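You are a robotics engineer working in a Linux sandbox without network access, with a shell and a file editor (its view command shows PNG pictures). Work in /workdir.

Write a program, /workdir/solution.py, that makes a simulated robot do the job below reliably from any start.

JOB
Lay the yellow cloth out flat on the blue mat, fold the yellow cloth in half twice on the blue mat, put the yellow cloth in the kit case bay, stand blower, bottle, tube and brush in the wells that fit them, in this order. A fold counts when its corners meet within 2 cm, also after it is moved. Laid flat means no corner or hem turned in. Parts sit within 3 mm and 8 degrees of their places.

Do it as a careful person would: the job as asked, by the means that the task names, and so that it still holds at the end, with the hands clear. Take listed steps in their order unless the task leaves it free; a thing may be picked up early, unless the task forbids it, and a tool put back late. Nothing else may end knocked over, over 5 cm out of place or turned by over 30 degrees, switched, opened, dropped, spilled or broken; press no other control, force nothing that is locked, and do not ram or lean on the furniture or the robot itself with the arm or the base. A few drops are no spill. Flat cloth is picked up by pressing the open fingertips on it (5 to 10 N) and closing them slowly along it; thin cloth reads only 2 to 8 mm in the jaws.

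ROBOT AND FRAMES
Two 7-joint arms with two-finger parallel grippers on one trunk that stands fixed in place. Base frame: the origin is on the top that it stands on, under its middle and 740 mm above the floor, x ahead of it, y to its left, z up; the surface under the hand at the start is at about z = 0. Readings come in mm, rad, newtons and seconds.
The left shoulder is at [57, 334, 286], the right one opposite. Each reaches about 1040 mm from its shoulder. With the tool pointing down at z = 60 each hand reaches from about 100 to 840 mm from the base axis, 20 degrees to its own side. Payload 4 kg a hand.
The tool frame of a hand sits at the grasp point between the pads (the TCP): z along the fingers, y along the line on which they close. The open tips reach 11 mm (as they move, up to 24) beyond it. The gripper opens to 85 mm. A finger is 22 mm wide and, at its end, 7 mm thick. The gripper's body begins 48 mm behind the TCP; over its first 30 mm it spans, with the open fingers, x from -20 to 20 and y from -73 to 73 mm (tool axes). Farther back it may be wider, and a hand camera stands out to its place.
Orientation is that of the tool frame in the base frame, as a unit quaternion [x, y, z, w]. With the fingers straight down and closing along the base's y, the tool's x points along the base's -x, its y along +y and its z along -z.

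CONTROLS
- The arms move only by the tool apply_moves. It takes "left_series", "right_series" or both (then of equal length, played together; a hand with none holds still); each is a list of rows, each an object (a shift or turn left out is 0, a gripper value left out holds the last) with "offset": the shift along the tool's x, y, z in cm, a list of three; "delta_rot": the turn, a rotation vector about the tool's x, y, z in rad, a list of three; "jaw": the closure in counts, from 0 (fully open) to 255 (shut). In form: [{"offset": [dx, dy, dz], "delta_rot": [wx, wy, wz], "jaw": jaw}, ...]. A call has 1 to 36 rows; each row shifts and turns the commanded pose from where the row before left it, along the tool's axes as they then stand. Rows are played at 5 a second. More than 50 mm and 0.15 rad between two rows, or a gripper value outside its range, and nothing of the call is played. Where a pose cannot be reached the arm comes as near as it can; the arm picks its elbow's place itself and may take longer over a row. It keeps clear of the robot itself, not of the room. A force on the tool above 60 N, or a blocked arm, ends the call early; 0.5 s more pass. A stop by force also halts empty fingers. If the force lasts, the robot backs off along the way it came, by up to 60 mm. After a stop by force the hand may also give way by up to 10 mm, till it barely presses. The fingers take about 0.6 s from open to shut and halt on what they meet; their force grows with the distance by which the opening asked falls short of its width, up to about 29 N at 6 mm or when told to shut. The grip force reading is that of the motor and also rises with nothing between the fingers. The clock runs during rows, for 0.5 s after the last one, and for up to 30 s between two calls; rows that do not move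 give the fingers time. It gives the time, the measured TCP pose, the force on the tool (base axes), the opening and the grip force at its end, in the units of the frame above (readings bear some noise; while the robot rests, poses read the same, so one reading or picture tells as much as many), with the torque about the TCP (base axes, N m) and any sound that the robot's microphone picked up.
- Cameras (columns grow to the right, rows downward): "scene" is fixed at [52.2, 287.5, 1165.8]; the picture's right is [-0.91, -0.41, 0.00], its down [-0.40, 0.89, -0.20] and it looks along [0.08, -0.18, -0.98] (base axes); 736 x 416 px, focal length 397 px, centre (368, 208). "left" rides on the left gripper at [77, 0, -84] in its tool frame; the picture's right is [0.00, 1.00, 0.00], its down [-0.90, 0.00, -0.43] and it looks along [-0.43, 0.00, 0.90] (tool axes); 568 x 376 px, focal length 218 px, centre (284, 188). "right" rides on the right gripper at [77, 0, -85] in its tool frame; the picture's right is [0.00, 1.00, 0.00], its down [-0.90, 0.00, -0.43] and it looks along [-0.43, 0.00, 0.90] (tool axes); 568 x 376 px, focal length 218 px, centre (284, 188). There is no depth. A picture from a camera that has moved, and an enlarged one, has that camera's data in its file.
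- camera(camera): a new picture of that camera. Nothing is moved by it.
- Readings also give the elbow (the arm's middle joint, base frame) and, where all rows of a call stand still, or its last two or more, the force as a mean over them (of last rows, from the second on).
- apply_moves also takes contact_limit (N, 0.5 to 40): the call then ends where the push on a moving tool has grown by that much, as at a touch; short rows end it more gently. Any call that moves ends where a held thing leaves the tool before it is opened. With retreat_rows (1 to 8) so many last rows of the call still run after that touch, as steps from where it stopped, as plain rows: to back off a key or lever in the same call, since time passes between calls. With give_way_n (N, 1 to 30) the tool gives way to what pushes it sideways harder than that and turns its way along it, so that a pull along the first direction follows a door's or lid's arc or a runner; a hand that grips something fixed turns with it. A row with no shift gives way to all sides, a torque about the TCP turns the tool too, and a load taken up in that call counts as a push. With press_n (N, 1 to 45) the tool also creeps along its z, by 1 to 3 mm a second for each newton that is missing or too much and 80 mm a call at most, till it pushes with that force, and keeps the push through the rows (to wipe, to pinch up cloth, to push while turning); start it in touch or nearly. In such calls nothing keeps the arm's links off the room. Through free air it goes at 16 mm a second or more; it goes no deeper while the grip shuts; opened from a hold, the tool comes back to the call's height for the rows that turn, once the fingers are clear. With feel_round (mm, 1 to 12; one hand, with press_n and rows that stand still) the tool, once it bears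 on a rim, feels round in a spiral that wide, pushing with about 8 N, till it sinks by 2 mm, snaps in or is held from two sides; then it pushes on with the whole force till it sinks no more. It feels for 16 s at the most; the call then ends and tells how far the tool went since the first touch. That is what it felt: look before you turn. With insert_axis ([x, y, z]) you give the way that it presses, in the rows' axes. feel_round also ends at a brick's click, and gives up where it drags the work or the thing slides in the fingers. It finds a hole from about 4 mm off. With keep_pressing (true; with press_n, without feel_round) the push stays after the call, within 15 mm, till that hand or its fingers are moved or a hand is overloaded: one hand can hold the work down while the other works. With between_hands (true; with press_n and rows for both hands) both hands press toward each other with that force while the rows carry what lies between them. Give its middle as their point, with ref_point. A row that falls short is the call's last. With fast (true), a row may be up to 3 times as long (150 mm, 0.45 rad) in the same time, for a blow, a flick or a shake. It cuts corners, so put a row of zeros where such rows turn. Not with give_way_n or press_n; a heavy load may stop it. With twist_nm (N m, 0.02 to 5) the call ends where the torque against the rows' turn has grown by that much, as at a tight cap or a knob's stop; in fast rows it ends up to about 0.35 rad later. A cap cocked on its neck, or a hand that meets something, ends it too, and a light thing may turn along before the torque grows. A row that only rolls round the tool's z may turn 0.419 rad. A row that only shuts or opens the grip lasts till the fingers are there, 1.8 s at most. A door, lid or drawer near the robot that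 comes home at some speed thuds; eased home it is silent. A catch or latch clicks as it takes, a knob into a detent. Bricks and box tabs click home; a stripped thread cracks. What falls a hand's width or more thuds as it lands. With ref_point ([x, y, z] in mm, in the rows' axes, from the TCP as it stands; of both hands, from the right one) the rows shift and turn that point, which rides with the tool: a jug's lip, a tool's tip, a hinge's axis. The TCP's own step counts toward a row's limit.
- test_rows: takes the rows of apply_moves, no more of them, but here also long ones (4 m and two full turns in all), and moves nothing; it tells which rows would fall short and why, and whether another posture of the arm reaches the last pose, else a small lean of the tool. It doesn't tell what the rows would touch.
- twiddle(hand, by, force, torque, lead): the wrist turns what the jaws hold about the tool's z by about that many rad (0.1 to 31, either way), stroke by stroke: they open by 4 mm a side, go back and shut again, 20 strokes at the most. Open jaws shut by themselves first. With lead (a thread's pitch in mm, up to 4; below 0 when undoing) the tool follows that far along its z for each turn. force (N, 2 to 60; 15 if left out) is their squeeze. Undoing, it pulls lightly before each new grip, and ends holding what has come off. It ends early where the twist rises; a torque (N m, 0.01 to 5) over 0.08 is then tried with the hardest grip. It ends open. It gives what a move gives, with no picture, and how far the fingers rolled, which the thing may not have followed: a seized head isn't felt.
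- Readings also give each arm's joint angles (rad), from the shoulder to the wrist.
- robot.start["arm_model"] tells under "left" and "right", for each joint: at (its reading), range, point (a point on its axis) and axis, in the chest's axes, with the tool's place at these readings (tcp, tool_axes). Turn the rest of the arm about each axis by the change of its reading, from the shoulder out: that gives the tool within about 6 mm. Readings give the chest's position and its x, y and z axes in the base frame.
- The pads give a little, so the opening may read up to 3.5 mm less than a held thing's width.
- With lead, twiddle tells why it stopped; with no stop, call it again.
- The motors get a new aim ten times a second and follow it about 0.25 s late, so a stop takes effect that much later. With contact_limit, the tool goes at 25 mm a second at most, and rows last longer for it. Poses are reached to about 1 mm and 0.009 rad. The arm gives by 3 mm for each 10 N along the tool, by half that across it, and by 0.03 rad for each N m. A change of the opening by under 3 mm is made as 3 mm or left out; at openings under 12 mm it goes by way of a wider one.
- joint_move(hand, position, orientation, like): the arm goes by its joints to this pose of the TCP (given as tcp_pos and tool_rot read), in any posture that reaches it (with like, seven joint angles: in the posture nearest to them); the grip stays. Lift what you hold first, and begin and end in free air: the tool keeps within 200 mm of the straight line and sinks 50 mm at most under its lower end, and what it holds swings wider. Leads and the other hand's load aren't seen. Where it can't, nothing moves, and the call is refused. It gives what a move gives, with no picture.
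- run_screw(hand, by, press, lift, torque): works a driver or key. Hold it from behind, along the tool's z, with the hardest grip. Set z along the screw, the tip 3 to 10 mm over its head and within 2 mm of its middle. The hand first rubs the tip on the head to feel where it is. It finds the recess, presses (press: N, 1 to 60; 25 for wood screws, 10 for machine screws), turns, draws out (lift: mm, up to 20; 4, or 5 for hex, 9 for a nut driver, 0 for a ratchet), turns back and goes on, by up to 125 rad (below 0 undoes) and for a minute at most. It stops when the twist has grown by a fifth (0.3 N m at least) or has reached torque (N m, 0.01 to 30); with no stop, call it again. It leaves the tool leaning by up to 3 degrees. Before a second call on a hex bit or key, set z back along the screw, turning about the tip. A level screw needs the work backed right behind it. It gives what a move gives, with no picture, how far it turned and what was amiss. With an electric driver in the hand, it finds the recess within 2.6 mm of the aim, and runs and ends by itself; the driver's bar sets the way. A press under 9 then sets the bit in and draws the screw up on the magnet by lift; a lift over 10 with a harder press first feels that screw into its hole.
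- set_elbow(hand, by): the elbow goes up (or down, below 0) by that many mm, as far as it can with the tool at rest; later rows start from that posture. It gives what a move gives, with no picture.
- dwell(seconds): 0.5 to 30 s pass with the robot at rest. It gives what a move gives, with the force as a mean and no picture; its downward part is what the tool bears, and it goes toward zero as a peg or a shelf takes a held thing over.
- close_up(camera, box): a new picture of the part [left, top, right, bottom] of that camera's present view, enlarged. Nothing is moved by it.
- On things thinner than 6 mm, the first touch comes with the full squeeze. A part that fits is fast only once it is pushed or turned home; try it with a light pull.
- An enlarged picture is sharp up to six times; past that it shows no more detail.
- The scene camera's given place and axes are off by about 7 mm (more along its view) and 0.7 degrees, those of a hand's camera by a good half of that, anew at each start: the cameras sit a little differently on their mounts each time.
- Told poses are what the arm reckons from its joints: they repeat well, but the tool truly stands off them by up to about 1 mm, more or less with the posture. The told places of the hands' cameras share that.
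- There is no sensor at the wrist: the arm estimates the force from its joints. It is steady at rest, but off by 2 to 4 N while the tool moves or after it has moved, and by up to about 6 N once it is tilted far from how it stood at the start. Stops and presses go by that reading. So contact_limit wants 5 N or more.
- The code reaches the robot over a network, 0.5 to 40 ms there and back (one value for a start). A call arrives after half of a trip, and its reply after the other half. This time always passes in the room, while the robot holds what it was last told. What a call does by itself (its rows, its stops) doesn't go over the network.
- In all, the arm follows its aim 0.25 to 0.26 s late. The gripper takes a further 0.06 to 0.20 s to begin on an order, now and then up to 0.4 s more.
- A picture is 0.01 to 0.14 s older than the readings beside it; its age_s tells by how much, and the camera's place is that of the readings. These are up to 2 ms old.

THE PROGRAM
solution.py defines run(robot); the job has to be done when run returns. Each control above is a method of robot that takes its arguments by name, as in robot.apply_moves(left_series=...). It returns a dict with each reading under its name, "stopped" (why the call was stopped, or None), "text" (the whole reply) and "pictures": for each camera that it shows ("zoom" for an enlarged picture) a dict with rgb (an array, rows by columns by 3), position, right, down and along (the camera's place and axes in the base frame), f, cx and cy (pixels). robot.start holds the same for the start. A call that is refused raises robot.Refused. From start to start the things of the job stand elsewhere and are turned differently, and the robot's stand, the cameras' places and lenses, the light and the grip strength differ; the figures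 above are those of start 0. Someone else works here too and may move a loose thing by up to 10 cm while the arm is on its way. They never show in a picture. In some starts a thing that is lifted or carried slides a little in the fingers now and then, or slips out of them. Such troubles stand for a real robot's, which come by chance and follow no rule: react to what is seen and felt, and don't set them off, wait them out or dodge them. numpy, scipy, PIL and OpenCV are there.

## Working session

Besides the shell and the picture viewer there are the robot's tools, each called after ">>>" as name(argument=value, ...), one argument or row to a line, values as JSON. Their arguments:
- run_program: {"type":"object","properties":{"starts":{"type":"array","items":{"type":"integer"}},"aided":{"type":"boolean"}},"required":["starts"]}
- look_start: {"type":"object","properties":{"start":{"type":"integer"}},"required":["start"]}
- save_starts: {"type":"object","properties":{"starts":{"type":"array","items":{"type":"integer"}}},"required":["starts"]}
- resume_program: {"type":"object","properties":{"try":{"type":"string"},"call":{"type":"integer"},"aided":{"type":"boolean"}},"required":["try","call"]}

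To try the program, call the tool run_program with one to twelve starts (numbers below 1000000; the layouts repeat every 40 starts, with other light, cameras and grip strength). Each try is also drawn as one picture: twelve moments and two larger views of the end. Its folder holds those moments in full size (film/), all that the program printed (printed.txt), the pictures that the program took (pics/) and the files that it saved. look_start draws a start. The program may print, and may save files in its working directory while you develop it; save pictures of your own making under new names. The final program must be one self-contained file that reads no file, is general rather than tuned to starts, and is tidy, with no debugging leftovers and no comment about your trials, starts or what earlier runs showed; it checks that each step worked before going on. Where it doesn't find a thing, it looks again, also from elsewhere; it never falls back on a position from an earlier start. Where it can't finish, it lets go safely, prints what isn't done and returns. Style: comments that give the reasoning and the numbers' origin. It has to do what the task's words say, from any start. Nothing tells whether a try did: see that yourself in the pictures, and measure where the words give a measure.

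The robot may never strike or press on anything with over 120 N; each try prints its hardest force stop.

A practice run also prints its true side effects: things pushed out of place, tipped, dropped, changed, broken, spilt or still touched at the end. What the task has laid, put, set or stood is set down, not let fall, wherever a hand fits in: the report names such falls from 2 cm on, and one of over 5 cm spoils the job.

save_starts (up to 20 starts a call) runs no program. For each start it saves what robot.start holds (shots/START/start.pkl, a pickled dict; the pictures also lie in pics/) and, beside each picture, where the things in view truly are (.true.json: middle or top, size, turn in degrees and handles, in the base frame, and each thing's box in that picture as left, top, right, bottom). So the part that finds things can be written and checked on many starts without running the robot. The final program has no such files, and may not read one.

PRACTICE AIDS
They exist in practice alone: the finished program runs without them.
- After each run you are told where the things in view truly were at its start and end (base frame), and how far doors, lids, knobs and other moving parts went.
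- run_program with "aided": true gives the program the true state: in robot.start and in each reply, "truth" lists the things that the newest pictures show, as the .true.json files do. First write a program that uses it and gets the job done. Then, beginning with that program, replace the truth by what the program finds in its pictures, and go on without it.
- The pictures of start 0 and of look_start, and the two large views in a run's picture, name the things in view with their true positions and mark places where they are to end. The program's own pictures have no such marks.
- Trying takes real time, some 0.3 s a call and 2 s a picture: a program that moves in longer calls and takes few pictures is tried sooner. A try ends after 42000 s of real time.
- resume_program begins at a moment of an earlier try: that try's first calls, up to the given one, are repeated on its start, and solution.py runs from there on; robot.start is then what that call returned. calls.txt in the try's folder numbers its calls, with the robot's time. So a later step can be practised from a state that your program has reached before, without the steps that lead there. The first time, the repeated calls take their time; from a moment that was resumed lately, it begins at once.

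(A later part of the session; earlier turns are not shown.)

```bash
cd /workdir; sed -n 1,480p dev/cloth.py
```

```text
# ---------------------------------------------------------------- handling the cloth

PRESS = 0.8       # the arm gives 3 mm for 10 N: this and the cloth's 1.7 mm press with about 8 N
INSET = 9.0       # of a pinch from the corner: the finger covers it, or it would fold round the finger
SLACK = 3.0       # left between two grips, since taut cloth would be pulled out of one
RIDGE = 1.4, 2.75  # one layer's ridge reads 1.5 to 2.4 in the jaws; less slips out, and more is two layers
EMPTY = 0.25      # shut jaws read 0.0, and 0.7 more for each layer between them
NEAR = 125.0      # the least x for hanging cloth, which then clears the mast's foot
HANG = np.array([350.0, 40.0, 470.0])  # the cloth's diagonal (424) then hangs clear of the case
HANG_YAWS = 135.0 + np.arange(-150, 151, 30)
WATCH = tilted([350, -220, 215], -90, 75)
ASIDE = {"left": tilted([430, 400, 330], 90, 30), "right": tilted([430, -330, 250], -90, 45)}
RIM = 7.0         # of the table's white edge shows beyond the mat
# The held end's way onto the lower one: how far short of it, how high, and the lean of a hand that has it
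# by its faces. A higher arch would lift the lower half; under a lower one the crease has to roll, and drags it.
ARCHES = (((110, 118, 8), (62, 100, 18), (30, 62, 24), (10, 28, 28), (0, 12, 28)),
          ((95, 125, 10), (45, 100, 20), (15, 62, 26), (2, 30, 28), (0, 12, 28)),
          ((80, 122, 12), (32, 90, 22), (0, 52, 28), (0, 30, 28), (0, 12, 28)))
TRAIL = 228.0             # how far the lower end trails behind hands that are 120 high
NARROW = 0.75 * CLOTH     # tells a folded side from a whole one
OPEN = 0.87 * CLOTH ** 2  # with this area no more than corners and hems are turned in
LEANS = sorted(itertools.product((0, 5, -5, 10, -10, 15, -15, 20, -20, 28, 35), repeat=2), key=np.linalg.norm)
HEAP, FLAT, STRIP, PACKET, STOWED = range(5)
# How far an end is to overhang the table. A finger needs 6 mm to lift it from below, also of a layer
# that ends short; a lone hem droops beyond 15, and layers stiffen each other.
OVERHANG = {FLAT: 13.0, STRIP: 16.0, PACKET: 19.0}


# A hem is pinched across, with the outer fingertip 3 on the cloth and the inner one at rest.
# Narrower pinches often push up no ridge.
PINCH, PINCH_DEPTH = 28.0, 31.0


def holding(point, yaw, lean):
    """The pose that has the shut fingertips' middle at this point."""
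    pose = Pose(point, yaw, lean)
    return pose.moved(-tip_reach(0) * pose.axes[:, 2])


def tips_at(point, yaw, tilt):
    """The pose with the shut fingertips' middle above this point, and their lowest edge at its height."""
    return holding(point + HALF_FINGER * abs(np.sin(np.radians(tilt))) * UP, yaw, tilt * heading(yaw))


def tips_of(pose):
    return pose.pos + tip_reach(0) * pose.axes[:, 2]


def eased(hand, pose):
    """The pose, leant about its fingertips as little as it takes to be in reach."""
    away = unit((pose.wrist - SHOULDER[hand])[:2])
    options = (holding(tips_of(pose), pose.yaw, pose.lean + way * more * away) for more in range(0, 41, 4) for way in (1, -1))
    return next((option for option in options if in_reach(hand, option)), pose)


def abreast(middle, span, z, lean, turn=0.0):
    """Both hands side by side, closing along the bearing turn. Close together, they have
    their cameras on the outer sides and lean apart. Else both cameras are on the left, which allows a quarter turn."""
    aside = heading(turn + 90)
    yaws, apart = ({"left": 270, "right": -270}, 5) if span < NARROW else ({"left": 270, "right": -90}, 0)
    return {hand: eased(hand, holding(at_height(middle + SIDE[hand] * span / 2 * aside, z), turn + yaws[hand],
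                                      lean + apart * SIDE[hand] * aside)) for hand in HANDS}


def opened_back(poses, opening, outward=0.0):
    """The same hands, opened so that their outward fingertips stay where they are."""
    return {hand: pose.moved((tip_reach(0) - tip_reach(opening)) * pose.axes[:, 2]
                             - opening / 2 * np.sign(pose.axes[:2, 1] @ heading(outward)) * pose.axes[:, 1])
            for hand, pose in poses.items()}


def shifted(poses, xy=(0, 0), z=0.0):
    return {hand: pose.moved(at_height(xy, z)) for hand, pose in poses.items()}


def span_of(poses):
    return tips_of(poses["left"]) - tips_of(poses["right"])


def spaced(poses, by):
    """Both hands' poses, this much further apart."""
    return {hand: pose.moved(SIDE[hand] * by / 2 * unit(span_of(poses))) for hand, pose in poses.items()}


@dataclass(frozen=True, eq=False)
class Mark:
    """A point of a hem at which a hand is to pinch it."""
    rim: np.ndarray
    inward: np.ndarray

    @property
    def point(self):
        """Where the fingertips meet."""
        return at_height(self.rim + PINCH_DEPTH * self.inward, 0)

    @property
    def slide(self):
        """How far the hand slides while it shuts: the inner finger stays put, so the cloth isn't dragged."""
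        return PINCH / 2 * self.inward


def edge_marks(edge):
    return [Mark(rim, edge.inward) for rim in (edge.start + INSET * edge.along, edge.end - INSET * edge.along)]


@dataclass(frozen=True)
class Way:
    """Both hands' poses from a pinch to its release, and the mark that each one takes."""
    cost: float
    poses: list
    marks: dict


def cheapest(ways):
    return min(filter(None, ways), key=lambda way: way.cost, default=None)


class Cloth:
    """Lays the cloth out, folds it and puts it into the bay. It looks before each step and
    goes on from the state that it sees, so a step that failed is made good."""

    def __init__(self, site):
        self.site, self.arms = site, site.arms
        self.stage, self.tries, self.spreads, self.swept = HEAP, 0, 0, False
        self.held = 0  # the bearing that the hem faces by which it was last laid
        self.random = np.random.default_rng(1)

    @property
    def middle(self):
        """Where the flat cloth is to lie: 18 inside the mat's far edge and 45 from the case."""
        return np.array([self.site.far - 18, self.site.case.outline()[:, 1].min() - 45]) - CLOTH / 2

    @property
    def brink(self):
        """The x of the table's far edge."""
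        return self.site.far + RIM

    @property
    def overhang(self):
        return OVERHANG[self.stage]

    def floor(self, xy):
        return CASE_FLOOR if self.site.case.in_bay(xy) else 0.0

    def look(self):
        """Finds the cloth and checks on the case from afar, then takes the outline from four sides."""
        site = self.site
        site.travel({**site.lookout(self.middle[1], (380, 380)), "left": site.over_case()})
        whole = [site.eyes.look(hand) for hand in HANDS]
        site.follow_case(whole[0])
        rough = Outline(whole, (10, site.right), (site.far + 50, site.case.centre[1] + 140))
        low, high = rough.line.min(axis=0) - 30, rough.line.max(axis=0) + 30
        box, views = box_round((low + high) / 2, (high - low) / 2, 0, 20), []
        for reaches in ((380, 480), (480, 380)):
            site.travel(site.lookout(np.clip(rough.middle[1], -150, 220), reaches))
            views += [site.eyes.look(hand, box) for hand in HANDS]
        outline = Outline(views, low, high, self.floor(rough.middle) + 1)
        if DEBUG: dump(outline, self)
        return outline

    def stage_of(self, outline):
        """What the outline shows. A heap can look like a fold, so it counts one step on at the most."""
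        lengths = np.array(sorted(outline.side_pairs, key=sum))
        stray = max(outline.stray(edge) for edge in outline.sides)
        beyond = outline.line[:, 0].max() - self.site.far

        def sized(short, long):
            return all(low < length < high for pair, (low, high) in zip(lengths, (short, long)) for length in pair)

        # A fold whose corners miss by some mm leaves the cloth wider than its half by half of that.
        whole, half = (CLOTH - 17, CLOTH + 14), (CLOTH / 2 - 14, CLOTH / 2 + 11)
        packet = sized(half, half) and stray < 14
        stages = {STOWED: packet and self.site.case.in_bay(outline.line, -2), PACKET: packet and not self.site.case.in_bay(outline.middle),
                  STRIP: sized(half, whole) and stray < 11,
                  FLAT: sized(whole, whole) and stray < 14.5 and (beyond < 4 or self.stage == FLAT) and not outline.ears and outline.area > 0.96 * CLOTH ** 2}
        log('sides', R0(lengths), round(stray, 1), len(outline.ears), round(outline.area / CLOTH ** 2, 3), round(beyond))
        return max((stage for stage, seen in stages.items() if seen and beyond < RIM + 32 and stage <= self.stage + 1), default=HEAP)

    # ------------------------------------------------------------ pinching

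    def has_room(self, hand, pose, opening, margin=8.0):
        return in_reach(hand, pose) and self.site.clearance(hand_balls(pose, opening)) > margin

    @staticmethod
    def pressed(poses, opening, slide):
        """Where the hands press on the mat with open fingers if, on shutting, they are to slide to these poses."""
        return shifted(poses, -np.asarray(slide), tip_reach(opening) - tip_reach(0) - PRESS)

    def pinch(self, poses, opening, slide=(0, 0)):
        """Presses the fingertips on the cloth, shuts them and lifts them just off it. Returns the jaws' openings."""
        start = self.pressed(poses, opening, slide)
        self.arms.go(Step(shifted(start, z=13), speed=120), Step(start, speed=30), Step(rows=1),
                     Step(shifted(poses, z=-PRESS), dict.fromkeys(poses, 0), rows=7), Step(rows=2),
                     Step(shifted(poses, z=6), speed=30), Step(rows=1))
        log('pinch', [self.arms.width(h) for h in poses])
        return {hand: self.arms.width(hand) for hand in poses}

    def unpinch(self, poses, opening, slide=(0, 0)):
        """Undoes a pinch: the fingertips press on the cloth and draw its ridge flat as they open."""
        end = self.pressed(poses, opening + 3, slide)
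        self.arms.go(Step(shifted(poses, z=-PRESS), speed=30), Step(end, dict.fromkeys(poses, opening + 3), rows=7),
                     Step(rows=1), Step(shifted(end, z=9), speed=30), Step(shifted(end, z=70)))

    def pair_way(self, marks, stations):
        """The best way for both hands through these pairs of points, closing across the line between them.
        They lean along it as little as it takes to have reach and room. None if no way does."""
        ways = []
        for first, *cameras in itertools.product((0, 1), (0, 180), (0, 180)):
            ends = {"left": first, "right": 1 - first}
            turns = np.unwrap([bearing(pair[first] - pair[1 - first]) for pair in stations], period=360)
            if np.abs(wrap(turns - 90)).max() > 112:  # the arms would cross
                continue
            yaws, apart = {}, {}
            for hand, camera in zip(HANDS, cameras):
                halfway = Pose(stations[len(turns) // 2][ends[hand]], turns.mean() + camera)
                yaws[hand] = turns - turns.mean() + unwound(hand, halfway).yaw
                apart[hand] = SIDE[hand] * (-1 if camera else 1)

            def poses_at(index, leans):
                return {hand: tips_at(stations[index][ends[hand]], yaws[hand][index], apart[hand] * lean)
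                        for hand, lean in zip(HANDS, leans)}

            def fits(poses):
                return (all(self.has_room(hand, pose, PINCH + 4) for hand, pose in poses.items())
                        and hands_gap(poses, PINCH + 4) > 4 and arms_gap(poses) > 10)

            take = next((leans for leans in LEANS if fits(poses_at(0, leans)) and fits(shifted(poses_at(0, leans), -marks[0].slide))), None)
            lay = take and next((leans for leans in LEANS if fits(poses_at(-1, leans))), None)
            for start, end in ((take, take), (take, lay)) if lay else ():
                poses = [{hand: eased(hand, pose) for hand, pose in poses_at(index, leans).items()}
                         for index, leans in enumerate(np.linspace(start, end, len(stations)))]
                if all(fits(pair) for pair in poses):
                    turning = sum(abs(yaws[hand][0] - self.arms.aim[hand].yaw) for hand in HANDS) / 40
                    ways.append(Way(np.abs([start, end]).sum() + np.ptp(turns) / 6 + turning, poses,
                                    {hand: marks[index] for hand, index in ends.items()}))
                    break
        return cheapest(ways)

    def trailing_way(self, marks, lead, hang, end, outward, run):
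        """The way to lift the cloth by these marks till it hangs free, and to trail it down for the length
        of run till the hands are at either side of end. What faced the bearing lead then faces outward."""
        points, back, swing = np.array([mark.point for mark in marks]), -heading(outward), wrap(outward - lead)
        start, end = points.mean(axis=0), at_height(end, self.floor(end))

        def station(middle, share):
            return middle + turned(points - start, share * swing)

        # The hands rise over the cloth's middle, so that it isn't dragged.
        up = at_height(start[:2] + 0.45 * hang * np.mean([mark.inward for mark in marks], axis=0), hang + CASE_TOP)
        up[0] = max(up[0], NEAR)
        top = end + at_height(run * back, hang + CASE_TOP - end[2])
        stations = [points, station(start + [0.1, 0.1, 0.3] * (up - start), 0)]
        stations += [station(up + share * (top - up), share) for share in np.linspace(0, 1, int(abs(swing) / 25) + 3)]
        # The lower hem is either brushed along the mat before it lies down, or drawn in over the table's
        # edge, which catches what is tucked under and turns it out.
        down = ((0, hang - 70), (55, hang - 95), (150, 0.42 * hang)) if outward else ((0, hang), (40, hang - 14), (0.42 * hang, 0.72 * hang))
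        # The flap beyond the pinch comes down straight, or it would catch on the mat and tuck under.
        stations += [station(end + at_height((run - gone) * back, z), 1) for gone, z in down + (
            (run - 14, 30), (run - 17, 11), (run - 14, 3), (run, 0))]
        return self.pair_way(marks, stations)

    def get_ready(self, ready, opening, onward):
        """Brings the open hands to these poses. Returns whether they can go on from there through the further ones."""
        for limit in (30, 10):
            self.site.unwind(limit)
            self.site.travel(ready, opening)
            if self.arms.can_follow(onward):
                return True
        return False

    def take(self, outline, way):
        """Pinches one layer of the cloth at the way's marks, after a last look from just above. Returns
        the way's further poses, spaced to suit the grips; None if the hands can't go there or took hold badly."""
        slide, poses = way.marks["left"].slide, {}
        if not self.get_ready(shifted(way.poses[0], -slide, 70), PINCH, way.poses):
            return None
        log('way', round(way.cost), [(round(p.yaw), round(p.lean @ heading(p.yaw))) for q in (way.poses[0], way.poses[-1]) for p in q.values()])
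        for hand, mark in way.marks.items():
            shift = outline.shift_in(self.site.eyes.look(hand, box_round(mark.rim, 55, 0, 5)), mark.rim + 8 * mark.inward)
            if shift is None and self.stage == HEAP:  # high folds shift with the point of view
                return None
            if shift is None:
                raise Trouble("the cloth is no longer where it was")
            poses[hand] = way.poses[0][hand].moved(at_height(shift + outline.rim(mark.rim, mark.inward) * mark.inward, 0))
            if not self.has_room(hand, poses[hand].moved(at_height(-slide, 0)), PINCH + 4, 5):
                return None
        if not all(RIDGE[0] < width < RIDGE[1] for width in self.pinch(poses, PINCH, slide).values()):
            self.unpinch(poses, PINCH, slide)
            return None
        more = np.linalg.norm(span_of(poses)) - np.linalg.norm(span_of(way.poses[0])) - SLACK
        return [spaced(pair, more) for pair in way.poses[1:]]

    # ------------------------------------------------------------ laying it flat

    @staticmethod
    def handles(outline):
        """The stretches of hem by which the cloth can be trailed out, each with its flaws in mm."""
        if outline.area < OPEN:
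            return outline.hems + [(edge, 60 + (CLOTH - edge.length) / 3) for edge in outline.hem_parts if 120 < edge.length < CLOTH - 25]

        def eared(tip):
            return any(np.linalg.norm(ear.tip - tip) < 30 for ear in outline.ears)

        def cut(tip):
            return np.linalg.norm(outline.line - tip, axis=1).min() * (1.5 if eared(tip) else 0.7)

        # A corner that is held stays as it is, so a hem should have its full length and no ear.
        sides = [(Edge(side.start + cut(side.start) * side.along, side.end - cut(side.end) * side.along), 25) for side in outline.sides]
        return [(edge, flaws + 2 * abs(CLOTH - edge.length) + 25 * (eared(edge.start) + eared(edge.end))) for edge, flaws in outline.hems + sides]

    def spread(self, outline):
        """Trails the cloth out by the neatest hem, or by a long part of one. Returns whether it did.
        A corner that tucked under tends to do so again, so chance has a growing share in the choice."""
        plans = []
        for number, (edge, flaws) in enumerate(sorted(self.handles(outline), key=lambda pair: pair[1])[:5]):
            marks, lead = edge_marks(edge), bearing(-edge.inward)
            for outward in (0, 180):
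                if abs(wrap(outward - lead)) < 125 and max(mark.rim[0] for mark in marks) < self.site.far + 3:
                    end = self.middle + (CLOTH / 2 - PINCH_DEPTH + outward / 30) * heading(outward)
                    run = self.brink + 45 - end[0] if outward else min(end[0] - NEAR, 370)
                    way = self.trailing_way(marks, lead, np.hypot(CLOTH, CLOTH - edge.length) - PINCH_DEPTH + 5, end, outward, run)
                    if way:
                        # Only the table's edge turns tucks out, and only in a hem that it hasn't just had.
                        tucks_stay = (outline.area > OPEN) * (45 * (outward == 0) + 45 * (abs(wrap(lead - self.held)) < 45))
                        plans.append((flaws + tucks_stay + way.cost / 4 + self.random.uniform(0, 6 * self.spreads), number, way, outward))
        tried = []
        for _, number, way, outward in sorted(plans, key=lambda plan: plan[0]):
            if number not in tried and len(tried) < 3:
                tried.append(number)
                log('spread', round(np.linalg.norm(span_of(way.poses[0])) + 2 * INSET), 'faces', round(bearing(-way.marks['left'].inward)), 'to', outward)
                path = self.take(outline, way)
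                if path:
                    self.arms.go(*(Step(poses, speed=150) for poses in path[:-7]), Step(rows=4),
                                 *(Step(poses, speed=speed) for poses, speed in zip(path[-7:-1], (150, 100, 130, 130, 50, 40))))
                    self.unpinch(path[-1], PINCH, -(PINCH / 2 + 1.5) * heading(outward))
                    self.held = outward
                    return True
        return False

    def sweep(self, ear):
        """Turns out a corner that is folded over on top. A shut fingertip catches the flap from the inside,
        rises with it, tips it over its fold and smooths it down. Returns whether a hand had the room."""
        ways = []
        for hand, side, tilt in itertools.product(HANDS, (90, -90), (0, 12, -12, 24)):
            first = unwound(hand, tips_at(at_height(ear.tip, 0), bearing(ear.inward) + side, tilt))
            way = [first.moved(at_height((inside + 7) * ear.inward, z)) for inside, z in (
                (2 * ear.gap + 18, 15), (2 * ear.gap + 18, 3), (2 * ear.gap - 4, 3), (ear.gap, 8), (ear.gap - 8, 8),
                (ear.gap - 18, 1.5), (ear.gap - 28, 1.5), (ear.gap - 28, 70))]
            if all(self.has_room(hand, pose, 0) for pose in way):
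                ways.append((abs(tilt) + abs(first.yaw - self.arms.aim[hand].yaw) / 20, hand, way))
        if not ways:
            return False
        _, hand, way = min(ways, key=lambda option: option[0])
        log('sweep', hand, R0(ear.tip), round(ear.gap))
        self.site.travel({hand: way[0].raised(55), OTHER[hand]: ASIDE[OTHER[hand]]}, 0)
        self.arms.go(*(Step({hand: pose}, speed=speed) for pose, speed in zip(way, (120, 30, 50, 50, 50, 40, 40, 120))))
        return True

    def corner_pinch(self, corner):
        """The left hand's pose and opening for pinching up a corner of the outline; None if it has no room."""
        edge = max(corner.before, corner.after, key=lambda edge: edge.length)
        if edge.length > 35 and corner.angle > 60:
            closing, opening = edge.inward, 30.0
            inset = min(self.random.uniform(16, 56), edge.length - 15)
            point = corner.tip + inset * (edge.along if edge is corner.after else -edge.along) + (3 + opening / 2) * closing
        else:
            closing, opening = left_of(corner.inward), 40.0
            point = corner.tip + (corner.gap + 20) * corner.inward
        options = [unwound("left", tips_at(at_height(point, self.floor(point)), bearing(closing) + side, tilt))
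                   for tilt in (0, 12, -12, 24, 36) for side in (90, -90)]
        options = [pose for pose in options if point[0] < self.site.far - 15
                   and self.has_room("left", pose, opening + 4) and in_reach("left", pose.raised(150))]
        pose = min(options, key=lambda pose: np.linalg.norm(pose.lean) + 0.05 * abs(pose.yaw - 100), default=None)
        return pose and (pose, opening)

    def take_corner(self, outline):
        """Lifts the cloth by the bend of its outline that looks most like one of its corners. Chance
        has a share in the choice, lest the same heap come about again and again."""
        def looks(corner):
            return (min(corner.before.length, corner.after.length, 50) - abs(corner.angle - 78) - 3 * corner.gap
                    + self.random.uniform(0, 20))

        pinches = filter(None, map(self.corner_pinch, sorted(outline.corners, key=looks, reverse=True)))
        for pose, opening in itertools.islice(pinches, 3):
            log('corner', R0(pose.pos), opening, R0(pose.lean), R0(np.sort(np.linalg.norm(SPY.corners()[:, :2] - pose.pos[:2], axis=1))) if SPY.truth else '')
            self.site.unwind(20)
            self.site.travel({"left": pose.raised(70), "right": ASIDE["right"]}, opening)
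            if self.pinch({"left": pose}, opening)["left"] > EMPTY:
                self.arms.go(Step({"left": pose.raised(150)}, speed=120))
                return
            self.unpinch({"left": pose}, opening)
        raise Trouble("no corner of the cloth could be pinched up")

    def scan(self):
        """Hangs the cloth from the left hand and turns it before the right one's camera."""
        yaws = HANG_YAWS if self.arms.aim["left"].yaw < HANG_YAWS.mean() else HANG_YAWS[::-1]
        self.arms.go(Step({"left": tips_at(HANG, yaws[0], 0), "right": WATCH}, {"right": JAW_MAX}, speed=150), Step(rows=8))
        if self.arms.winding("right") > 15:
            self.arms.unwind("right")
        views = {}
        for yaw in yaws:
            self.arms.go(Step({"left": tips_at(HANG, yaw, 0)}, rows=5), Step(rows=3))
            views[yaw] = self.site.eyes.look("right", box_round(HANG, 100, HANG[2] - 430, HANG[2] - 130))
        if DEBUG: dump_scan(HANG, views)
        return Drape(HANG, views)

    def snatch(self, tip):
        """Turns this tip of the hanging cloth toward the right hand, which takes it. Returns the spot, or None."""
        yaw = HANG_YAWS.mean() + np.clip(wrap(-62 - tip.facing - HANG_YAWS.mean()), -150, 150)
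        facing = np.clip(wrap(tip.facing + yaw), -70, -45)
        spot = HANG + turned(tip.point - 16 * unit(tip.point), yaw) - at_height(18 * heading(facing), 0)
        pose = tilted(spot, facing, 70)
        ready, there = (pose.moved(-back * pose.axes[:, 2]) for back in (100, tip_reach(0)))
        if not (in_reach("right", ready) and self.has_room("right", there, 56)):
            log('no reach', R0(spot), round(facing))
            return None
        turn_rows = int(abs(yaw - self.arms.aim["left"].yaw) / 6) + 1
        self.arms.go(Step({"left": tips_at(HANG, yaw, 0), "right": ready}, {"right": 56}, rows=turn_rows), Step(rows=10))
        self.arms.go(Step({"right": there}, speed=80), Step(jaws={"right": 0}, rows=4), Step(rows=1))
        log('snatch', round(tip.distance), round(tip.seen, 1), round(np.linalg.norm(tip.point[:2])), R0(spot), round(facing), self.arms.width("right"))
        if self.arms.width("right") > EMPTY:
            return spot
        self.arms.go(Step(jaws={"right": 56}, rows=2), Step({"right": ready}))
        return None

    def lay_from_air(self, spot):
        """Swings the line between the two grips level, and trails the cloth onto the mat toward the
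        robot. The grips stay crumpled, but the hem that hung lowest comes to lie free and straight."""
        span = np.linalg.norm(spot - HANG) - 4
        far, y = self.site.far, self.middle[1] - 10
        yaws = {"left": 90 if self.arms.aim["left"].yaw < 180 else 255, "right": -90}
        way = [{hand: eased(hand, holding([far + dx, y + SIDE[hand] * span / 2, z], yaws[hand], (0, 0))) for hand in HANDS}
               for dx, z in ((30, 335), (-35, 270), (-165, 140), (-285, 25), (-315, 10))]
        now, first, swing = dict(self.arms.aim), unit(HANG - spot), []
        for share in np.linspace(0, 1, 7)[1:]:
            line = span * unit((1 - share) * first + share * np.array([0, 1, 0]))
            upper = HANG + [share, share, share ** 2] * ([far + 30, y + span / 2, 335] - HANG)
            poses = {hand: now[hand].toward(way[0][hand], share) for hand in HANDS}
            swing.append({hand: holding(point, pose.yaw, pose.lean)
                          for (hand, pose), point in zip(poses.items(), (upper, upper - line))})
        self.arms.go(*(Step(poses, speed=150) for poses in swing), Step(rows=5))
        log('level', round(span), [self.arms.width(h) for h in HANDS])
        if DEBUG: SPY.peek()
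        self.arms.go(*(Step(poses, speed=140) for poses in way[1:]),
                     Step(shifted(way[-1], z=6), dict.fromkeys(HANDS, 36), rows=3), Step(rows=2),
                     Step(shifted(way[-1], z=90), speed=150))

    def flatten(self, outline):
        """Held at both ends of a hem, the cloth falls open. A heap shows no hem, so it is first hung
        from one corner, which brings the next ones out along its lower rim."""
        self.swept = outline.area > OPEN and not self.swept and any([self.sweep(ear) for ear in outline.ears])
        if self.swept:
            return
        self.spreads += 1
        if self.spreads <= (8 if outline.area > 0.8 * CLOTH ** 2 else 3):
            if self.spread(outline) or outline.area > 0.9 * CLOTH ** 2 and self.spreads < 4:
                return
        self.spreads = 0
        self.take_corner(outline)
        tips = sorted((tip for tip in self.scan().tips if 200 < tip.distance < 345), key=lambda tip: -tip.promise)
        log('tips', R0([(t.distance, t.promise) for t in tips[:4]]))
        for tip in tips[:3]:
            spot = self.snatch(tip)
            if spot is not None:
                self.lay_from_air(spot)
                return
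        raise Trouble("no second corner of the hanging cloth could be taken")

    # ------------------------------------------------------------ folding and stowing

    def corner_seen(self, hand, guess, ahead, aside):
        """Where that hand's camera shows the corner between the sides that face ahead and aside; None unless near guess."""
        view = self.site.eyes.look(hand, box_round(guess, 70, 0, 5))
        steps, lanes = np.arange(50, -50, -0.5), np.arange(-8, 9, 4)[:, None, None]

        def yellow(spots):
            return view.sample(view.colours["yellow"], at_height(spots, 2)) > 0.5

        def first_yellow(start, way):
            return np.median(steps[np.argmax(yellow(start + lanes * left_of(way) + steps[:, None] * way), axis=1)])
```

```bash
cd /workdir; sed -n 480,710p dev/cloth.py
```

```text
            return np.median(steps[np.argmax(yellow(start + lanes * left_of(way) + steps[:, None] * way), axis=1)])

        out = first_yellow(guess - 55 * aside, ahead)
        over = first_yellow(guess + (out - 20) * ahead, aside)
        out = first_yellow(guess + (over - 20) * aside, ahead)
        corner = guess + out * ahead + over * aside
        log('corner', hand, R0(corner))
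        if DEBUG: keep_view(view, guess, ahead, aside)
        return corner if max(abs(out), abs(over)) < 49 and yellow(corner[None] - 10 * (ahead + aside)).all() else None

    def end_seen(self, guesses, outward=0.0):
        """Both corners of the end that faces outward; None unless it lies straight and has its whole width."""
        ahead, aside = heading(outward), heading(90 - outward)
        seen = {hand: self.corner_seen(hand, guesses[hand], ahead, SIDE[hand] * aside) for hand in HANDS}
        if any(corner is None for corner in seen.values()):
            return None
        line = seen["left"] - seen["right"]
        return seen if abs((line - guesses["left"] + guesses["right"]) @ aside) < 18 and abs(line @ ahead) < 27 else None

    def faces_brink(self, end):
        """Whether this end of the cloth lies so that both hands can take it at the table's far edge."""
        right, left = np.array([end.start[1], end.end[1]]) - self.middle[1]
        return abs(wrap(bearing(-end.inward))) < 12 and right > -CLOTH / 2 - 45 and left < CLOTH / 2 + 25

    def squared(self, end, inside, span, z):
        """The hands' poses this far inside an end, and where they are once it overhangs the table squarely."""
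        return (abreast(end.middle + inside * end.inward, span, z, 0, wrap(bearing(-end.inward))),
                abreast((self.brink + self.overhang - inside, end.middle[1]), span, z, 0))

    def slide_to_brink(self, end):
        """One layer follows the fingertips that press on it, since they have more friction than the mat."""
        start, there = self.squared(end, PINCH_DEPTH, end.length - 26, -PRESS)
        self.site.travel(shifted(start, z=70), 0)
        self.arms.go(Step(shifted(start, z=13), speed=120), Step(start, speed=30), Step(rows=1), Step(there, speed=30),
                     Step(rows=1), Step(shifted(there, z=9), speed=30), Step(shifted(there, z=70)))
        if DEBUG: both(self.site, 'slid', [])

    def drag_to_brink(self, end):
        """A strip buckles when it is pushed lengthwise. So it is drawn by a ridge of its top layer, and the crease takes the other along."""
        start, there = self.squared(end, 80, end.length - 30, 0)
        self.site.travel(shifted(start, z=70), 34)
        held = min(self.pinch(start, 34).values()) > EMPTY
        if held:
            self.arms.go(Step(shifted(there, z=5), speed=40), Step(rows=1))
        self.unpinch(there if held else start, 34)
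        if DEBUG: both(self.site, 'dragged', [])
        if not held:
            raise Trouble("the strip wasn't pinched up")

    def push_to_brink(self, end, crease):
        """A packet is short enough to be pushed by its crease, with the sides of the open fingers. The crease
        gives by about 8 mm, so a packet that lies askew is pushed with the fingers askew the other way."""
        by, lie = self.brink + self.overhang + 8 - end.middle[0], wrap(bearing(crease.inward))
        last = lie - 2 * wrap(bearing(-end.inward))

        def behind(gap, z, turn):
            return {"left": Pose(at_height(crease.middle - (gap + HALF_FINGER, 0), z + tip_reach(JAW_MAX)), 180 + turn)}

        self.site.travel({"right": ASIDE["right"], **behind(20, 70, lie)})
        self.arms.go(Step(behind(20, 12, lie), speed=100), Step(behind(20, 1.5, lie), speed=30), Step(behind(-by, 1.5, last), speed=35),
                     Step(rows=1), Step(behind(8 - by, 1.5, last), speed=40), Step(behind(8 - by, 80, last)))
        if DEBUG: both(self.site, 'pushed', ['left'])

    def short_of_brink(self, end):
        return min(end.start[0], end.end[0]) < self.brink + self.overhang / 2

    def take_overhang(self, end, onward):
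        """A pinch from above takes only the top layer, and leaves the hem bent. So the end that overhangs the table is
        taken by its faces: the far fingers lift it from below, and the near ones shut on it. onward gives the poses
        that are to follow, for the hands' span. Returns the y of their middle, that span and each grip's depth."""
        y, span = end.middle[1], end.length - 2 * HALF_FINGER

        def under(out, z, opening=JAW_MAX):
            return opened_back(abreast((self.brink + out, y), span, z, (25, 0)), opening)

        if not self.get_ready(under(32, 70), JAW_MAX, [under(32, -25), under(4, -8)] + onward(span)):
            raise Trouble("the hands can't carry the cloth from the table's edge")
        seen = self.end_seen({hand: np.array([self.brink + self.overhang, y + SIDE[hand] * end.length / 2]) for hand in HANDS})
        if DEBUG: both(self.site, 'ready')
        if seen is None or min(corner[0] for corner in seen.values()) < self.brink + self.overhang / 3:
            raise Trouble("the cloth's end doesn't overhang the table")
        y, span = (seen["left"][1] + seen["right"][1]) / 2, seen["left"][1] - seen["right"][1] - 2 * HALF_FINGER
        # A stiff crease would slip back under the far fingertip, so that one stays below the table's
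        # top till the near one is just over the cloth; then the near one keeps its height.
        rise = np.sin(np.radians(25))
        shutting = [Step(under(3, 5 - rise * min(opening, 30), opening), dict.fromkeys(HANDS, opening))
                    for opening in (70, 55, 42, 30, 24, 18, 13, 8, 4, 0)]
        self.arms.go(Step(under(32, -25), speed=90), Step(under(14, -25), speed=40), Step(under(4, -8), speed=30),
                     Step(rows=1), *shutting, Step(rows=2))
        if DEBUG: both(self.site, 'shut', [])
        if min(self.arms.width(hand) for hand in HANDS) < EMPTY:
            self.arms.go(Step(under(3, 5, 30), dict.fromkeys(HANDS, 30), rows=3), Step(under(38, 5, 30), speed=40), Step(under(38, 70, 30)))
            raise Trouble("the cloth's end wasn't taken by its faces")
        return y, span - 2, {hand: max(seen[hand][0] - self.brink, self.overhang - 3) + 6 for hand in HANDS}  # the far finger draws some in as it rises

    def land(self, span, depths, seen, outward):
        """Brings the held end down on the lower one, whose corners were seen. The arch may drag those along, so the
        hands look again before they come down. The outer fingers then lie between the halves, and are drawn out level."""
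        ahead, aside = heading(outward), heading(90 - outward)
        ARCH = ARCHES[VAR()]

        def follow(stations, speed):
            across = (seen["left"] + seen["right"]) / 2 @ aside * aside
            path = [{hand: abreast(across + (seen[hand] @ ahead - depths[hand] - short) * ahead, span, z, lean * ahead, -outward)[hand]
                     for hand in HANDS} for short, z, lean in stations]
            self.arms.go(*(Step(poses, speed=speed) for poses in path), Step(rows=2))
            return path[-1]

        log('arch', VAR(), R0(list(depths.values())))
        follow(ARCH[:3], 80)
        for _ in range(3):
            if DEBUG: both(self.site, 'close', [])
            before, seen = seen, self.end_seen(seen, outward) or seen
            if max((seen[hand] - before[hand]) @ ahead for hand in HANDS) < 3:
                break
            follow(ARCH[2:3], 40)
        poses = opened_back(follow(ARCH[3:], 50), 18, outward)
        if DEBUG: both(self.site, 'landed', []); self.end_seen(seen, outward)
        out = (max(depths.values()) + 3) * ahead
        self.arms.go(Step(poses, dict.fromkeys(HANDS, 18), rows=3), Step(rows=1), Step(shifted(poses, out), speed=35),
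                     Step(shifted(poses, out + 20 * ahead, 30), speed=60), Step(shifted(poses, out + 20 * ahead, 70)))
        if DEBUG: both(self.site, 'released')

    def fold(self, outline):
        """Hangs the cloth from its far end, trails half of it down, and brings the held end back onto the lower one.
        The flat cloth is turned on the way, so that an end of the strip faces the table's edge; its lower hem is brushed
        along the mat. The strip is stiffer: it is drawn in over the edge like a tablecloth, which keeps its end straight."""
        end, hang = outline.side(0), CLOTH - self.overhang - 6
        if self.stage == FLAT:  # upright, or further to the left, the forearms would meet
            outward, home, lean = 90.0, np.array([self.middle[0], 26.0]), np.array([0.0, -8.0])
            stations = ((-70, hang + 25), (-70, hang), (-30, hang - 14), (50, 0.72 * hang), (TRAIL, 120))
        else:
            outward, home, lean = 0.0, np.array([self.site.far - 16, 0.0]), np.zeros(2)
            stations = ((-78, hang + 25), (-78, 170), (-13, 140), (TRAIL, 120))
        ahead, aside = heading(outward), heading(90 - outward)

        def turning(span):
            first, last = np.array([self.brink - 10, end.middle[1]]), home - stations[0][0] * ahead
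            return [abreast(first + share * (last - first), span, hang + 25, share * lean, -share * outward)
                    for share in np.linspace(0, 1, 7)]

        def trailing(span):
            return [abreast(home - gone * ahead, span, z, lean, -outward) for gone, z in stations]

        if self.short_of_brink(end):
            (self.slide_to_brink if self.stage == FLAT else self.drag_to_brink)(end)
        y, span, depths = self.take_overhang(end, lambda span: turning(span) + trailing(span))
        self.arms.go(Step(abreast((self.brink - 5, y), span, 60, (20, 0)), speed=80),
                     Step(abreast((self.brink - 10, y), span, 200, (5, 0)), speed=130), *(Step(poses, speed=130) for poses in turning(span)))
        planned = {hand: home + SIDE[hand] * (span / 2 + HALF_FINGER + 1) * aside for hand in HANDS}
        for _ in range(3):
            first, *others = trailing(span)
            self.arms.go(Step(first, speed=130), Step(rows=5))
            if DEBUG: both(self.site, 'hung', [])
            self.arms.go(*(Step(poses, speed=100) for poses in others), Step(rows=3))
            if DEBUG: both(self.site, 'half')
            seen = self.end_seen(planned, outward)
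            more = seen and max((corner - home) @ ahead for corner in seen.values())
            if seen and more > 8 and self.stage == STRIP:
                self.arms.go(Step(shifted(self.arms.aim, -more * ahead), speed=60), Step(rows=2))
                seen = self.end_seen(planned, outward)
            if seen and min((corner - home) @ ahead for corner in seen.values()) > -28:  # else the hem is tucked in
                return self.land(span, depths, seen, outward)
        raise Trouble("the lower half didn't come to lie straight")

    def stow(self, outline):
        """Takes the packet by its free ends, which keeps the corners together, and trails it into the bay, crease
        first. That comes 17 from the bay's near wall, which leaves the fingers room at the far one."""
        end, turn = outline.side(0), self.site.case.turn
        ahead, grip = heading(turn), self.site.case.place(BAY_MIDDLE + (17 - BAY_HALF[0] + CLOTH / 2 - self.overhang, 0))

        def laying(span):
            return [abreast((self.brink - 70, end.middle[1]), span, 195, 0), abreast(grip - 140 * ahead, span, 195, 0, turn)] + [
                abreast(grip - back * ahead, span, CASE_FLOOR + z, lean * ahead, turn)
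                for back, z, lean in ((140, 151, 0), (95, 111, 4), (30, 38, 12), (0, 9, 15))]

        if self.short_of_brink(end):
            self.push_to_brink(end, outline.side(180))
        y, span, _ = self.take_overhang(end, laying)
        path = laying(span)
        self.arms.go(Step(abreast((self.brink - 5, y), span, 50, (20, 0)), speed=70), Step(abreast((self.brink - 30, y), span, 130, (8, 0)), speed=100),
                     *(Step(poses, speed=120) for poses in path[:2]), Step(rows=4),
                     *(Step(poses, speed=speed) for poses, speed in zip(path[2:], (80, 90, 90, 50))), Step(rows=2))
        if DEBUG: both(self.site, 'laid', [])
        poses = shifted(path[-1], 9 * ahead, tip_reach(18) - tip_reach(0))
        self.arms.go(Step(poses, dict.fromkeys(HANDS, 18), rows=3), Step(rows=1), Step(shifted(poses, 12 * ahead, 6), speed=30),
                     Step({hand: eased(hand, pose) for hand, pose in shifted(poses, 22 * ahead, 70).items()}, speed=60))

    def advance(self, outline):
        """The next step for a cloth in this stage. If it lies wrong for that, or the step keeps failing, it is laid out anew."""
        end = outline.side(0)
        if self.stage == HEAP or self.tries > 3 or not self.faces_brink(end) or (end.length > NARROW) != (self.stage == FLAT):
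            self.stage = HEAP
            self.flatten(outline)
        elif self.stage == PACKET:
            self.stow(outline)
        else:
            self.fold(outline)

    def recover(self):
        """After a step that failed: lowers what is still held onto the mat, and frees the hands."""
        arms = self.arms
        holders = [hand for hand in HANDS if arms.jaw[hand] < 5 and arms.width(hand) > EMPTY]
        if holders:
            hand, idle = holders[0], OTHER[holders[0]]
            arms.move(Step(jaws={idle: 40}, rows=3), Step({idle: arms.aim[idle].raised(50)}, speed=100))
            arms.move(Step({idle: ASIDE[idle]}))
            # It is first lifted clear of the table's edge, over which it would pull itself down.
            yaw, (x, y) = SIDE[hand] * np.clip(SIDE[hand] * arms.aim[hand].yaw, 45, 240), self.middle
            for point in ((x + 40, y, HANG[2]), (x + 110, y, 400), (x - 110, y, 25)):
                step = Step({hand: eased(hand, holding(point, yaw, (0, 0)))}, speed=130)
                if arms.move(step) and arms.winding(hand) > 30 and arms.aim[hand].pos[2] > CRUISE:
                    arms.unwind(hand)
                    arms.move(step)
        self.site.withdraw()

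    def finish(self):
        for _ in range(ROUNDS):
            try:
                outline = self.look()
                stage = self.stage_of(outline)
                self.stage, self.tries = stage, self.tries + 1 if stage == self.stage else 1
                log('STAGE', self.stage, SPY.cloth(), SPY.spreadof())
                if DEBUG: SPY.stages.append(self.stage); SPY.check_stop(self)
                if self.stage == STOWED:
                    return
                self.advance(outline)
            except Trouble as trouble:
                print("Trying again:", trouble)
                self.recover()
        raise Trouble("the cloth didn't come to lie as it should")
```

```bash
cd /workdir; grep -n "def " dev/cloth_v047.py | sed -n 30,60p; sed -n 425,560p dev/cloth_v047.py
```

```text
249:            def fits(poses):
267:    def slide_of(pinch, mark):
271:    def trailing_way(self, marks, pinch, lead, hang, end, outward, run):
277:        def station(middle, share):
290:    def take(self, outline, way, pinch):
313:    def trail(self, way, taken):
322:    def let_fall_over(self, poses, outward, layers):
330:    def spread(self, outline):
358:    def corner_pinch(self, corner):
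375:    def take_corner(self, outline):
378:        def looks(corner):
393:    def scan(self):
406:    def snatch(self, tip):
425:    def lay_from_air(self, spot):
447:    def flatten(self, outline):
468:    def crease_way(self, outline, across, outward):
477:    def fold_once(self, outline):
493:    def start_over(self, outline):
497:    def flip_way(self, outline, toward):
509:    def brush_out(self, poses, ahead):
525:    def fold_again(self, outline):
540:    def stow(self, outline):
565:    def recover(self):
579:    def finish(self):
    def lay_from_air(self, spot):
        """Swings the line between the two grips level, and trails the cloth onto the mat toward the
        robot. The grips stay crumpled, but the hem that hung lowest comes to lie free and straight."""
        span = np.linalg.norm(spot - HANG) - 4
        far, y = self.site.far, self.middle[1] - 10
        yaws = {"left": 90 if self.arms.aim["left"].yaw < 180 else 255, "right": -90}
        way = [{hand: eased(hand, holding([far + dx, y + SIDE[hand] * span / 2, z], yaws[hand], (0, 0))) for hand in HANDS}
               for dx, z in ((30, 335), (-35, 270), (-165, 140), (-285, 25), (-315, 10))]
        now, first, swing = dict(self.arms.aim), unit(HANG - spot), []
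        for share in np.linspace(0, 1, 7)[1:]:
            line = span * unit((1 - share) * first + share * np.array([0, 1, 0]))
            upper = HANG + [share, share, share ** 2] * ([far + 30, y + span / 2, 335] - HANG)
            poses = {hand: now[hand].toward(way[0][hand], share) for hand in HANDS}
            swing.append({hand: holding(point, pose.yaw, pose.lean)
                          for (hand, pose), point in zip(poses.items(), (upper, upper - line))})
        self.arms.go(*(Step(poses, speed=150) for poses in swing), Step(rows=5))
        log('level', round(span), [self.arms.width(h) for h in HANDS])
        if DEBUG: SPY.peek()
        self.arms.go(*(Step(poses, speed=140) for poses in way[1:]),
                     Step(shifted(way[-1], z=6), dict.fromkeys(HANDS, 36), rows=3), Step(rows=2),
                     Step(shifted(way[-1], z=90), speed=150))

    def flatten(self, outline):
        """Held at both ends of a hem, the cloth falls open. A heap shows no hem, so it is first hung
        from one corner, which brings the next ones out along its lower rim."""
        if self.spreads < (8 if outline.area > 0.8 * CLOTH ** 2 else 3):
            done = self.spread(outline)
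            self.spreads += 1
            if done or outline.area > 0.9 * CLOTH ** 2 and self.spreads < 4:
                return
        self.spreads = 0
        self.take_corner(outline)
        tips = sorted((tip for tip in self.scan().tips if 200 < tip.distance < 345), key=lambda tip: -tip.promise)
        log('tips', R0([(t.distance, t.promise) for t in tips[:4]]))
        for tip in tips[:3]:
            spot = self.snatch(tip)
            if spot is not None:
                self.lay_from_air(spot)
                return
        raise Trouble("no second corner of the hanging cloth could be taken")

    # ------------------------------------------------------------ folding and stowing

    def crease_way(self, outline, across, outward):
        """The way to lift the cloth by the middles of the side that faces across and of the opposite one, and
        to trail it toward outward. It ends midway between the shoulders, where both hands reach all of it."""
        sides, end = [outline.side(across), outline.side(across + 180)], np.array([self.middle[0], 0]) + (CLOTH / 4 - 10) * heading(outward)
        leads = bearing(sides[0].middle - sides[1].middle) + np.array([90, -90])
        return cheapest(self.trailing_way([Mark(side.middle - LOOP / 2 * heading(lead), side.inward, INSET) for side in sides],
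                                          MIDDLE, lead, CLOTH / 2 + 8, end, outward, 240)
                        for lead in leads if abs(wrap(outward - lead)) < 125)

    def fold_once(self, outline):
        """Lifted along its middle, the cloth hangs with its halves face to face, and is trailed down so.
        The corners are never touched, so they stay flat. The crease is laid along x, which puts the
        hands side by side for the next fold; it is trailed toward the case, which is then not in the way."""
        ways = [self.crease_way(outline, across, 90) for across in (0, 90)]
        for way in sorted(filter(None, ways), key=lambda way: way.cost):
            log('fold 1', round(bearing(span_of(way.poses[0]))))
            poses, widths = self.take(outline, way, MIDDLE) or (None, None)
            if poses and min(widths.values()) > EMPTY:
                self.let_fall_over(self.trail(way, poses), 90, 2)
                return
            if poses:
                self.unpinch(poses, MIDDLE.opening)
                raise Trouble("the cloth wasn't pinched up for its first fold")
        self.start_over(outline)

    def start_over(self, outline):
        self.stage = HEAP
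        self.flatten(outline)

    def flip_way(self, outline, toward):
        """The way to turn one end of the strip over onto the one that faces toward. The arch is lower than
        a half circle, so the lower half isn't lifted. The hand that has the cloth's corners aims for theirs."""
        marks, goals = (edge_marks(outline.side(facing), SCOOP_TWO) for facing in (toward + 180, toward))
        points, ends = np.array([mark.point for mark in marks]), np.array([mark.point for mark in goals[::-1]])
        hem = np.argmin(points[:, 1])
        ends[1 - hem] = ends[hem] + (np.linalg.norm(points[0] - points[1]) - 1) * unit(ends[1 - hem] - ends[hem])
        ends -= at_height(5 * goals[0].inward, 0)  # the hems keep a bend from the scoop, which leaves them short
        stations = [points + (1 - np.cos(angle)) / 2 * (ends - points) + 85 * np.sin(angle) * UP
                    for angle in np.radians([0, 20, 45, 70, 90, 110, 135, 155, 172, 180])]
        return self.pair_way(marks, stations, SCOOP_TWO)

    def brush_out(self, poses, ahead):
        """Lets go of an end that was turned over. The scooped ridge falls forward with its hems bent back,
        so the rear fingers then brush it out, 3 above the packet: touching, they would drag its upper half."""
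        opening = 56.0
        above, rear = tip_reach(opening) - tip_reach(0) + 6.5, opening / 2 - 3
        self.arms.go(Step(shifted(poses, rear * ahead, above + 5), dict.fromkeys(HANDS, opening), rows=6), Step(rows=3))
        if DEBUG: both(self.site, 'open')
        if IRON:
            at = rear + SCOOP_TWO.depth + 2
            self.arms.go(*(Step(shifted(poses, far * ahead, above), speed=35) for far in (rear, at)), Step(shifted(poses, at * ahead, above - 6.5), speed=15),
                         Step(rows=5), Step(shifted(poses, at * ahead, above), speed=30), Step(shifted(poses, at * ahead, 70)))
        else:
            self.arms.go(*(Step(shifted(poses, far * ahead, above), speed=35) for far in (rear, rear + SCOOP_TWO.depth + 13)),
                         Step(shifted(poses, (rear + SCOOP_TWO.depth + 17) * ahead, 70)))
        if DEBUG: both(self.site, 'swept')

    def fold_again(self, outline):
        """Two layers can't be pinched up by their middle, so the strip's near end is scooped up and turned over."""
        way = self.flip_way(outline, 0)
        log('fold 2', bool(way))
        poses, widths = way and self.take(outline, way, SCOOP_TWO) or (None, None)
        if poses is None:
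            self.start_over(outline)
        elif min(widths.values()) > EMPTY:
            path = [{hand: pose.moved(poses[hand].pos - way.poses[0][hand].pos) for hand, pose in pair.items()} for pair in way.poses]
            self.arms.go(*(Step(pair, speed=90) for pair in path[1:-1]), Step(shifted(path[-1], z=10), speed=40), Step(rows=2))
            self.brush_out(path[-1], -outline.side(0).inward)
        else:
            self.unscoop(poses, -way.marks["left"].inward, SCOOP_TWO)
            raise Trouble("the strip wasn't scooped up for the second fold")

    def stow(self, outline):
        """Carries the packet by its free ends, which keeps its corners together, and trails it into the bay."""
        turn = 180 if STOW == 'crease' else 0
        pinch = Pinch(38.0, bite=-6.0, layers=4) if turn else SCOOP_FOUR
        case, edge = self.site.case, outline.side(turn)
        way = self.trailing_way(edge_marks(edge, pinch), pinch, bearing(-edge.inward), CLOTH / 2 - pinch.depth + 12,
                                case.place(BAY_MIDDLE + (CLOTH / 4 - pinch.depth) * heading(turn)), case.turn + turn, 135)
        if way is None and turn:
            globals()['STOW'] = 'press'
            return self.stow(outline)
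        log('stow', STOW, bool(way))
        poses, widths = way and self.take(outline, way, pinch) or (None, None)
        if poses is None:
            self.start_over(outline)
        elif min(widths.values()) > EMPTY:
            poses = self.trail(way, poses)
            if STOW == 'press':
                self.unpinch(shifted(poses, z=2), pinch.opening, -(pinch.opening / 2 + 1.5) * heading(case.turn))
            else:
                self.unscoop(poses, heading(case.turn + turn), pinch)
            if DEBUG: both(self.site, 'stowed')
```

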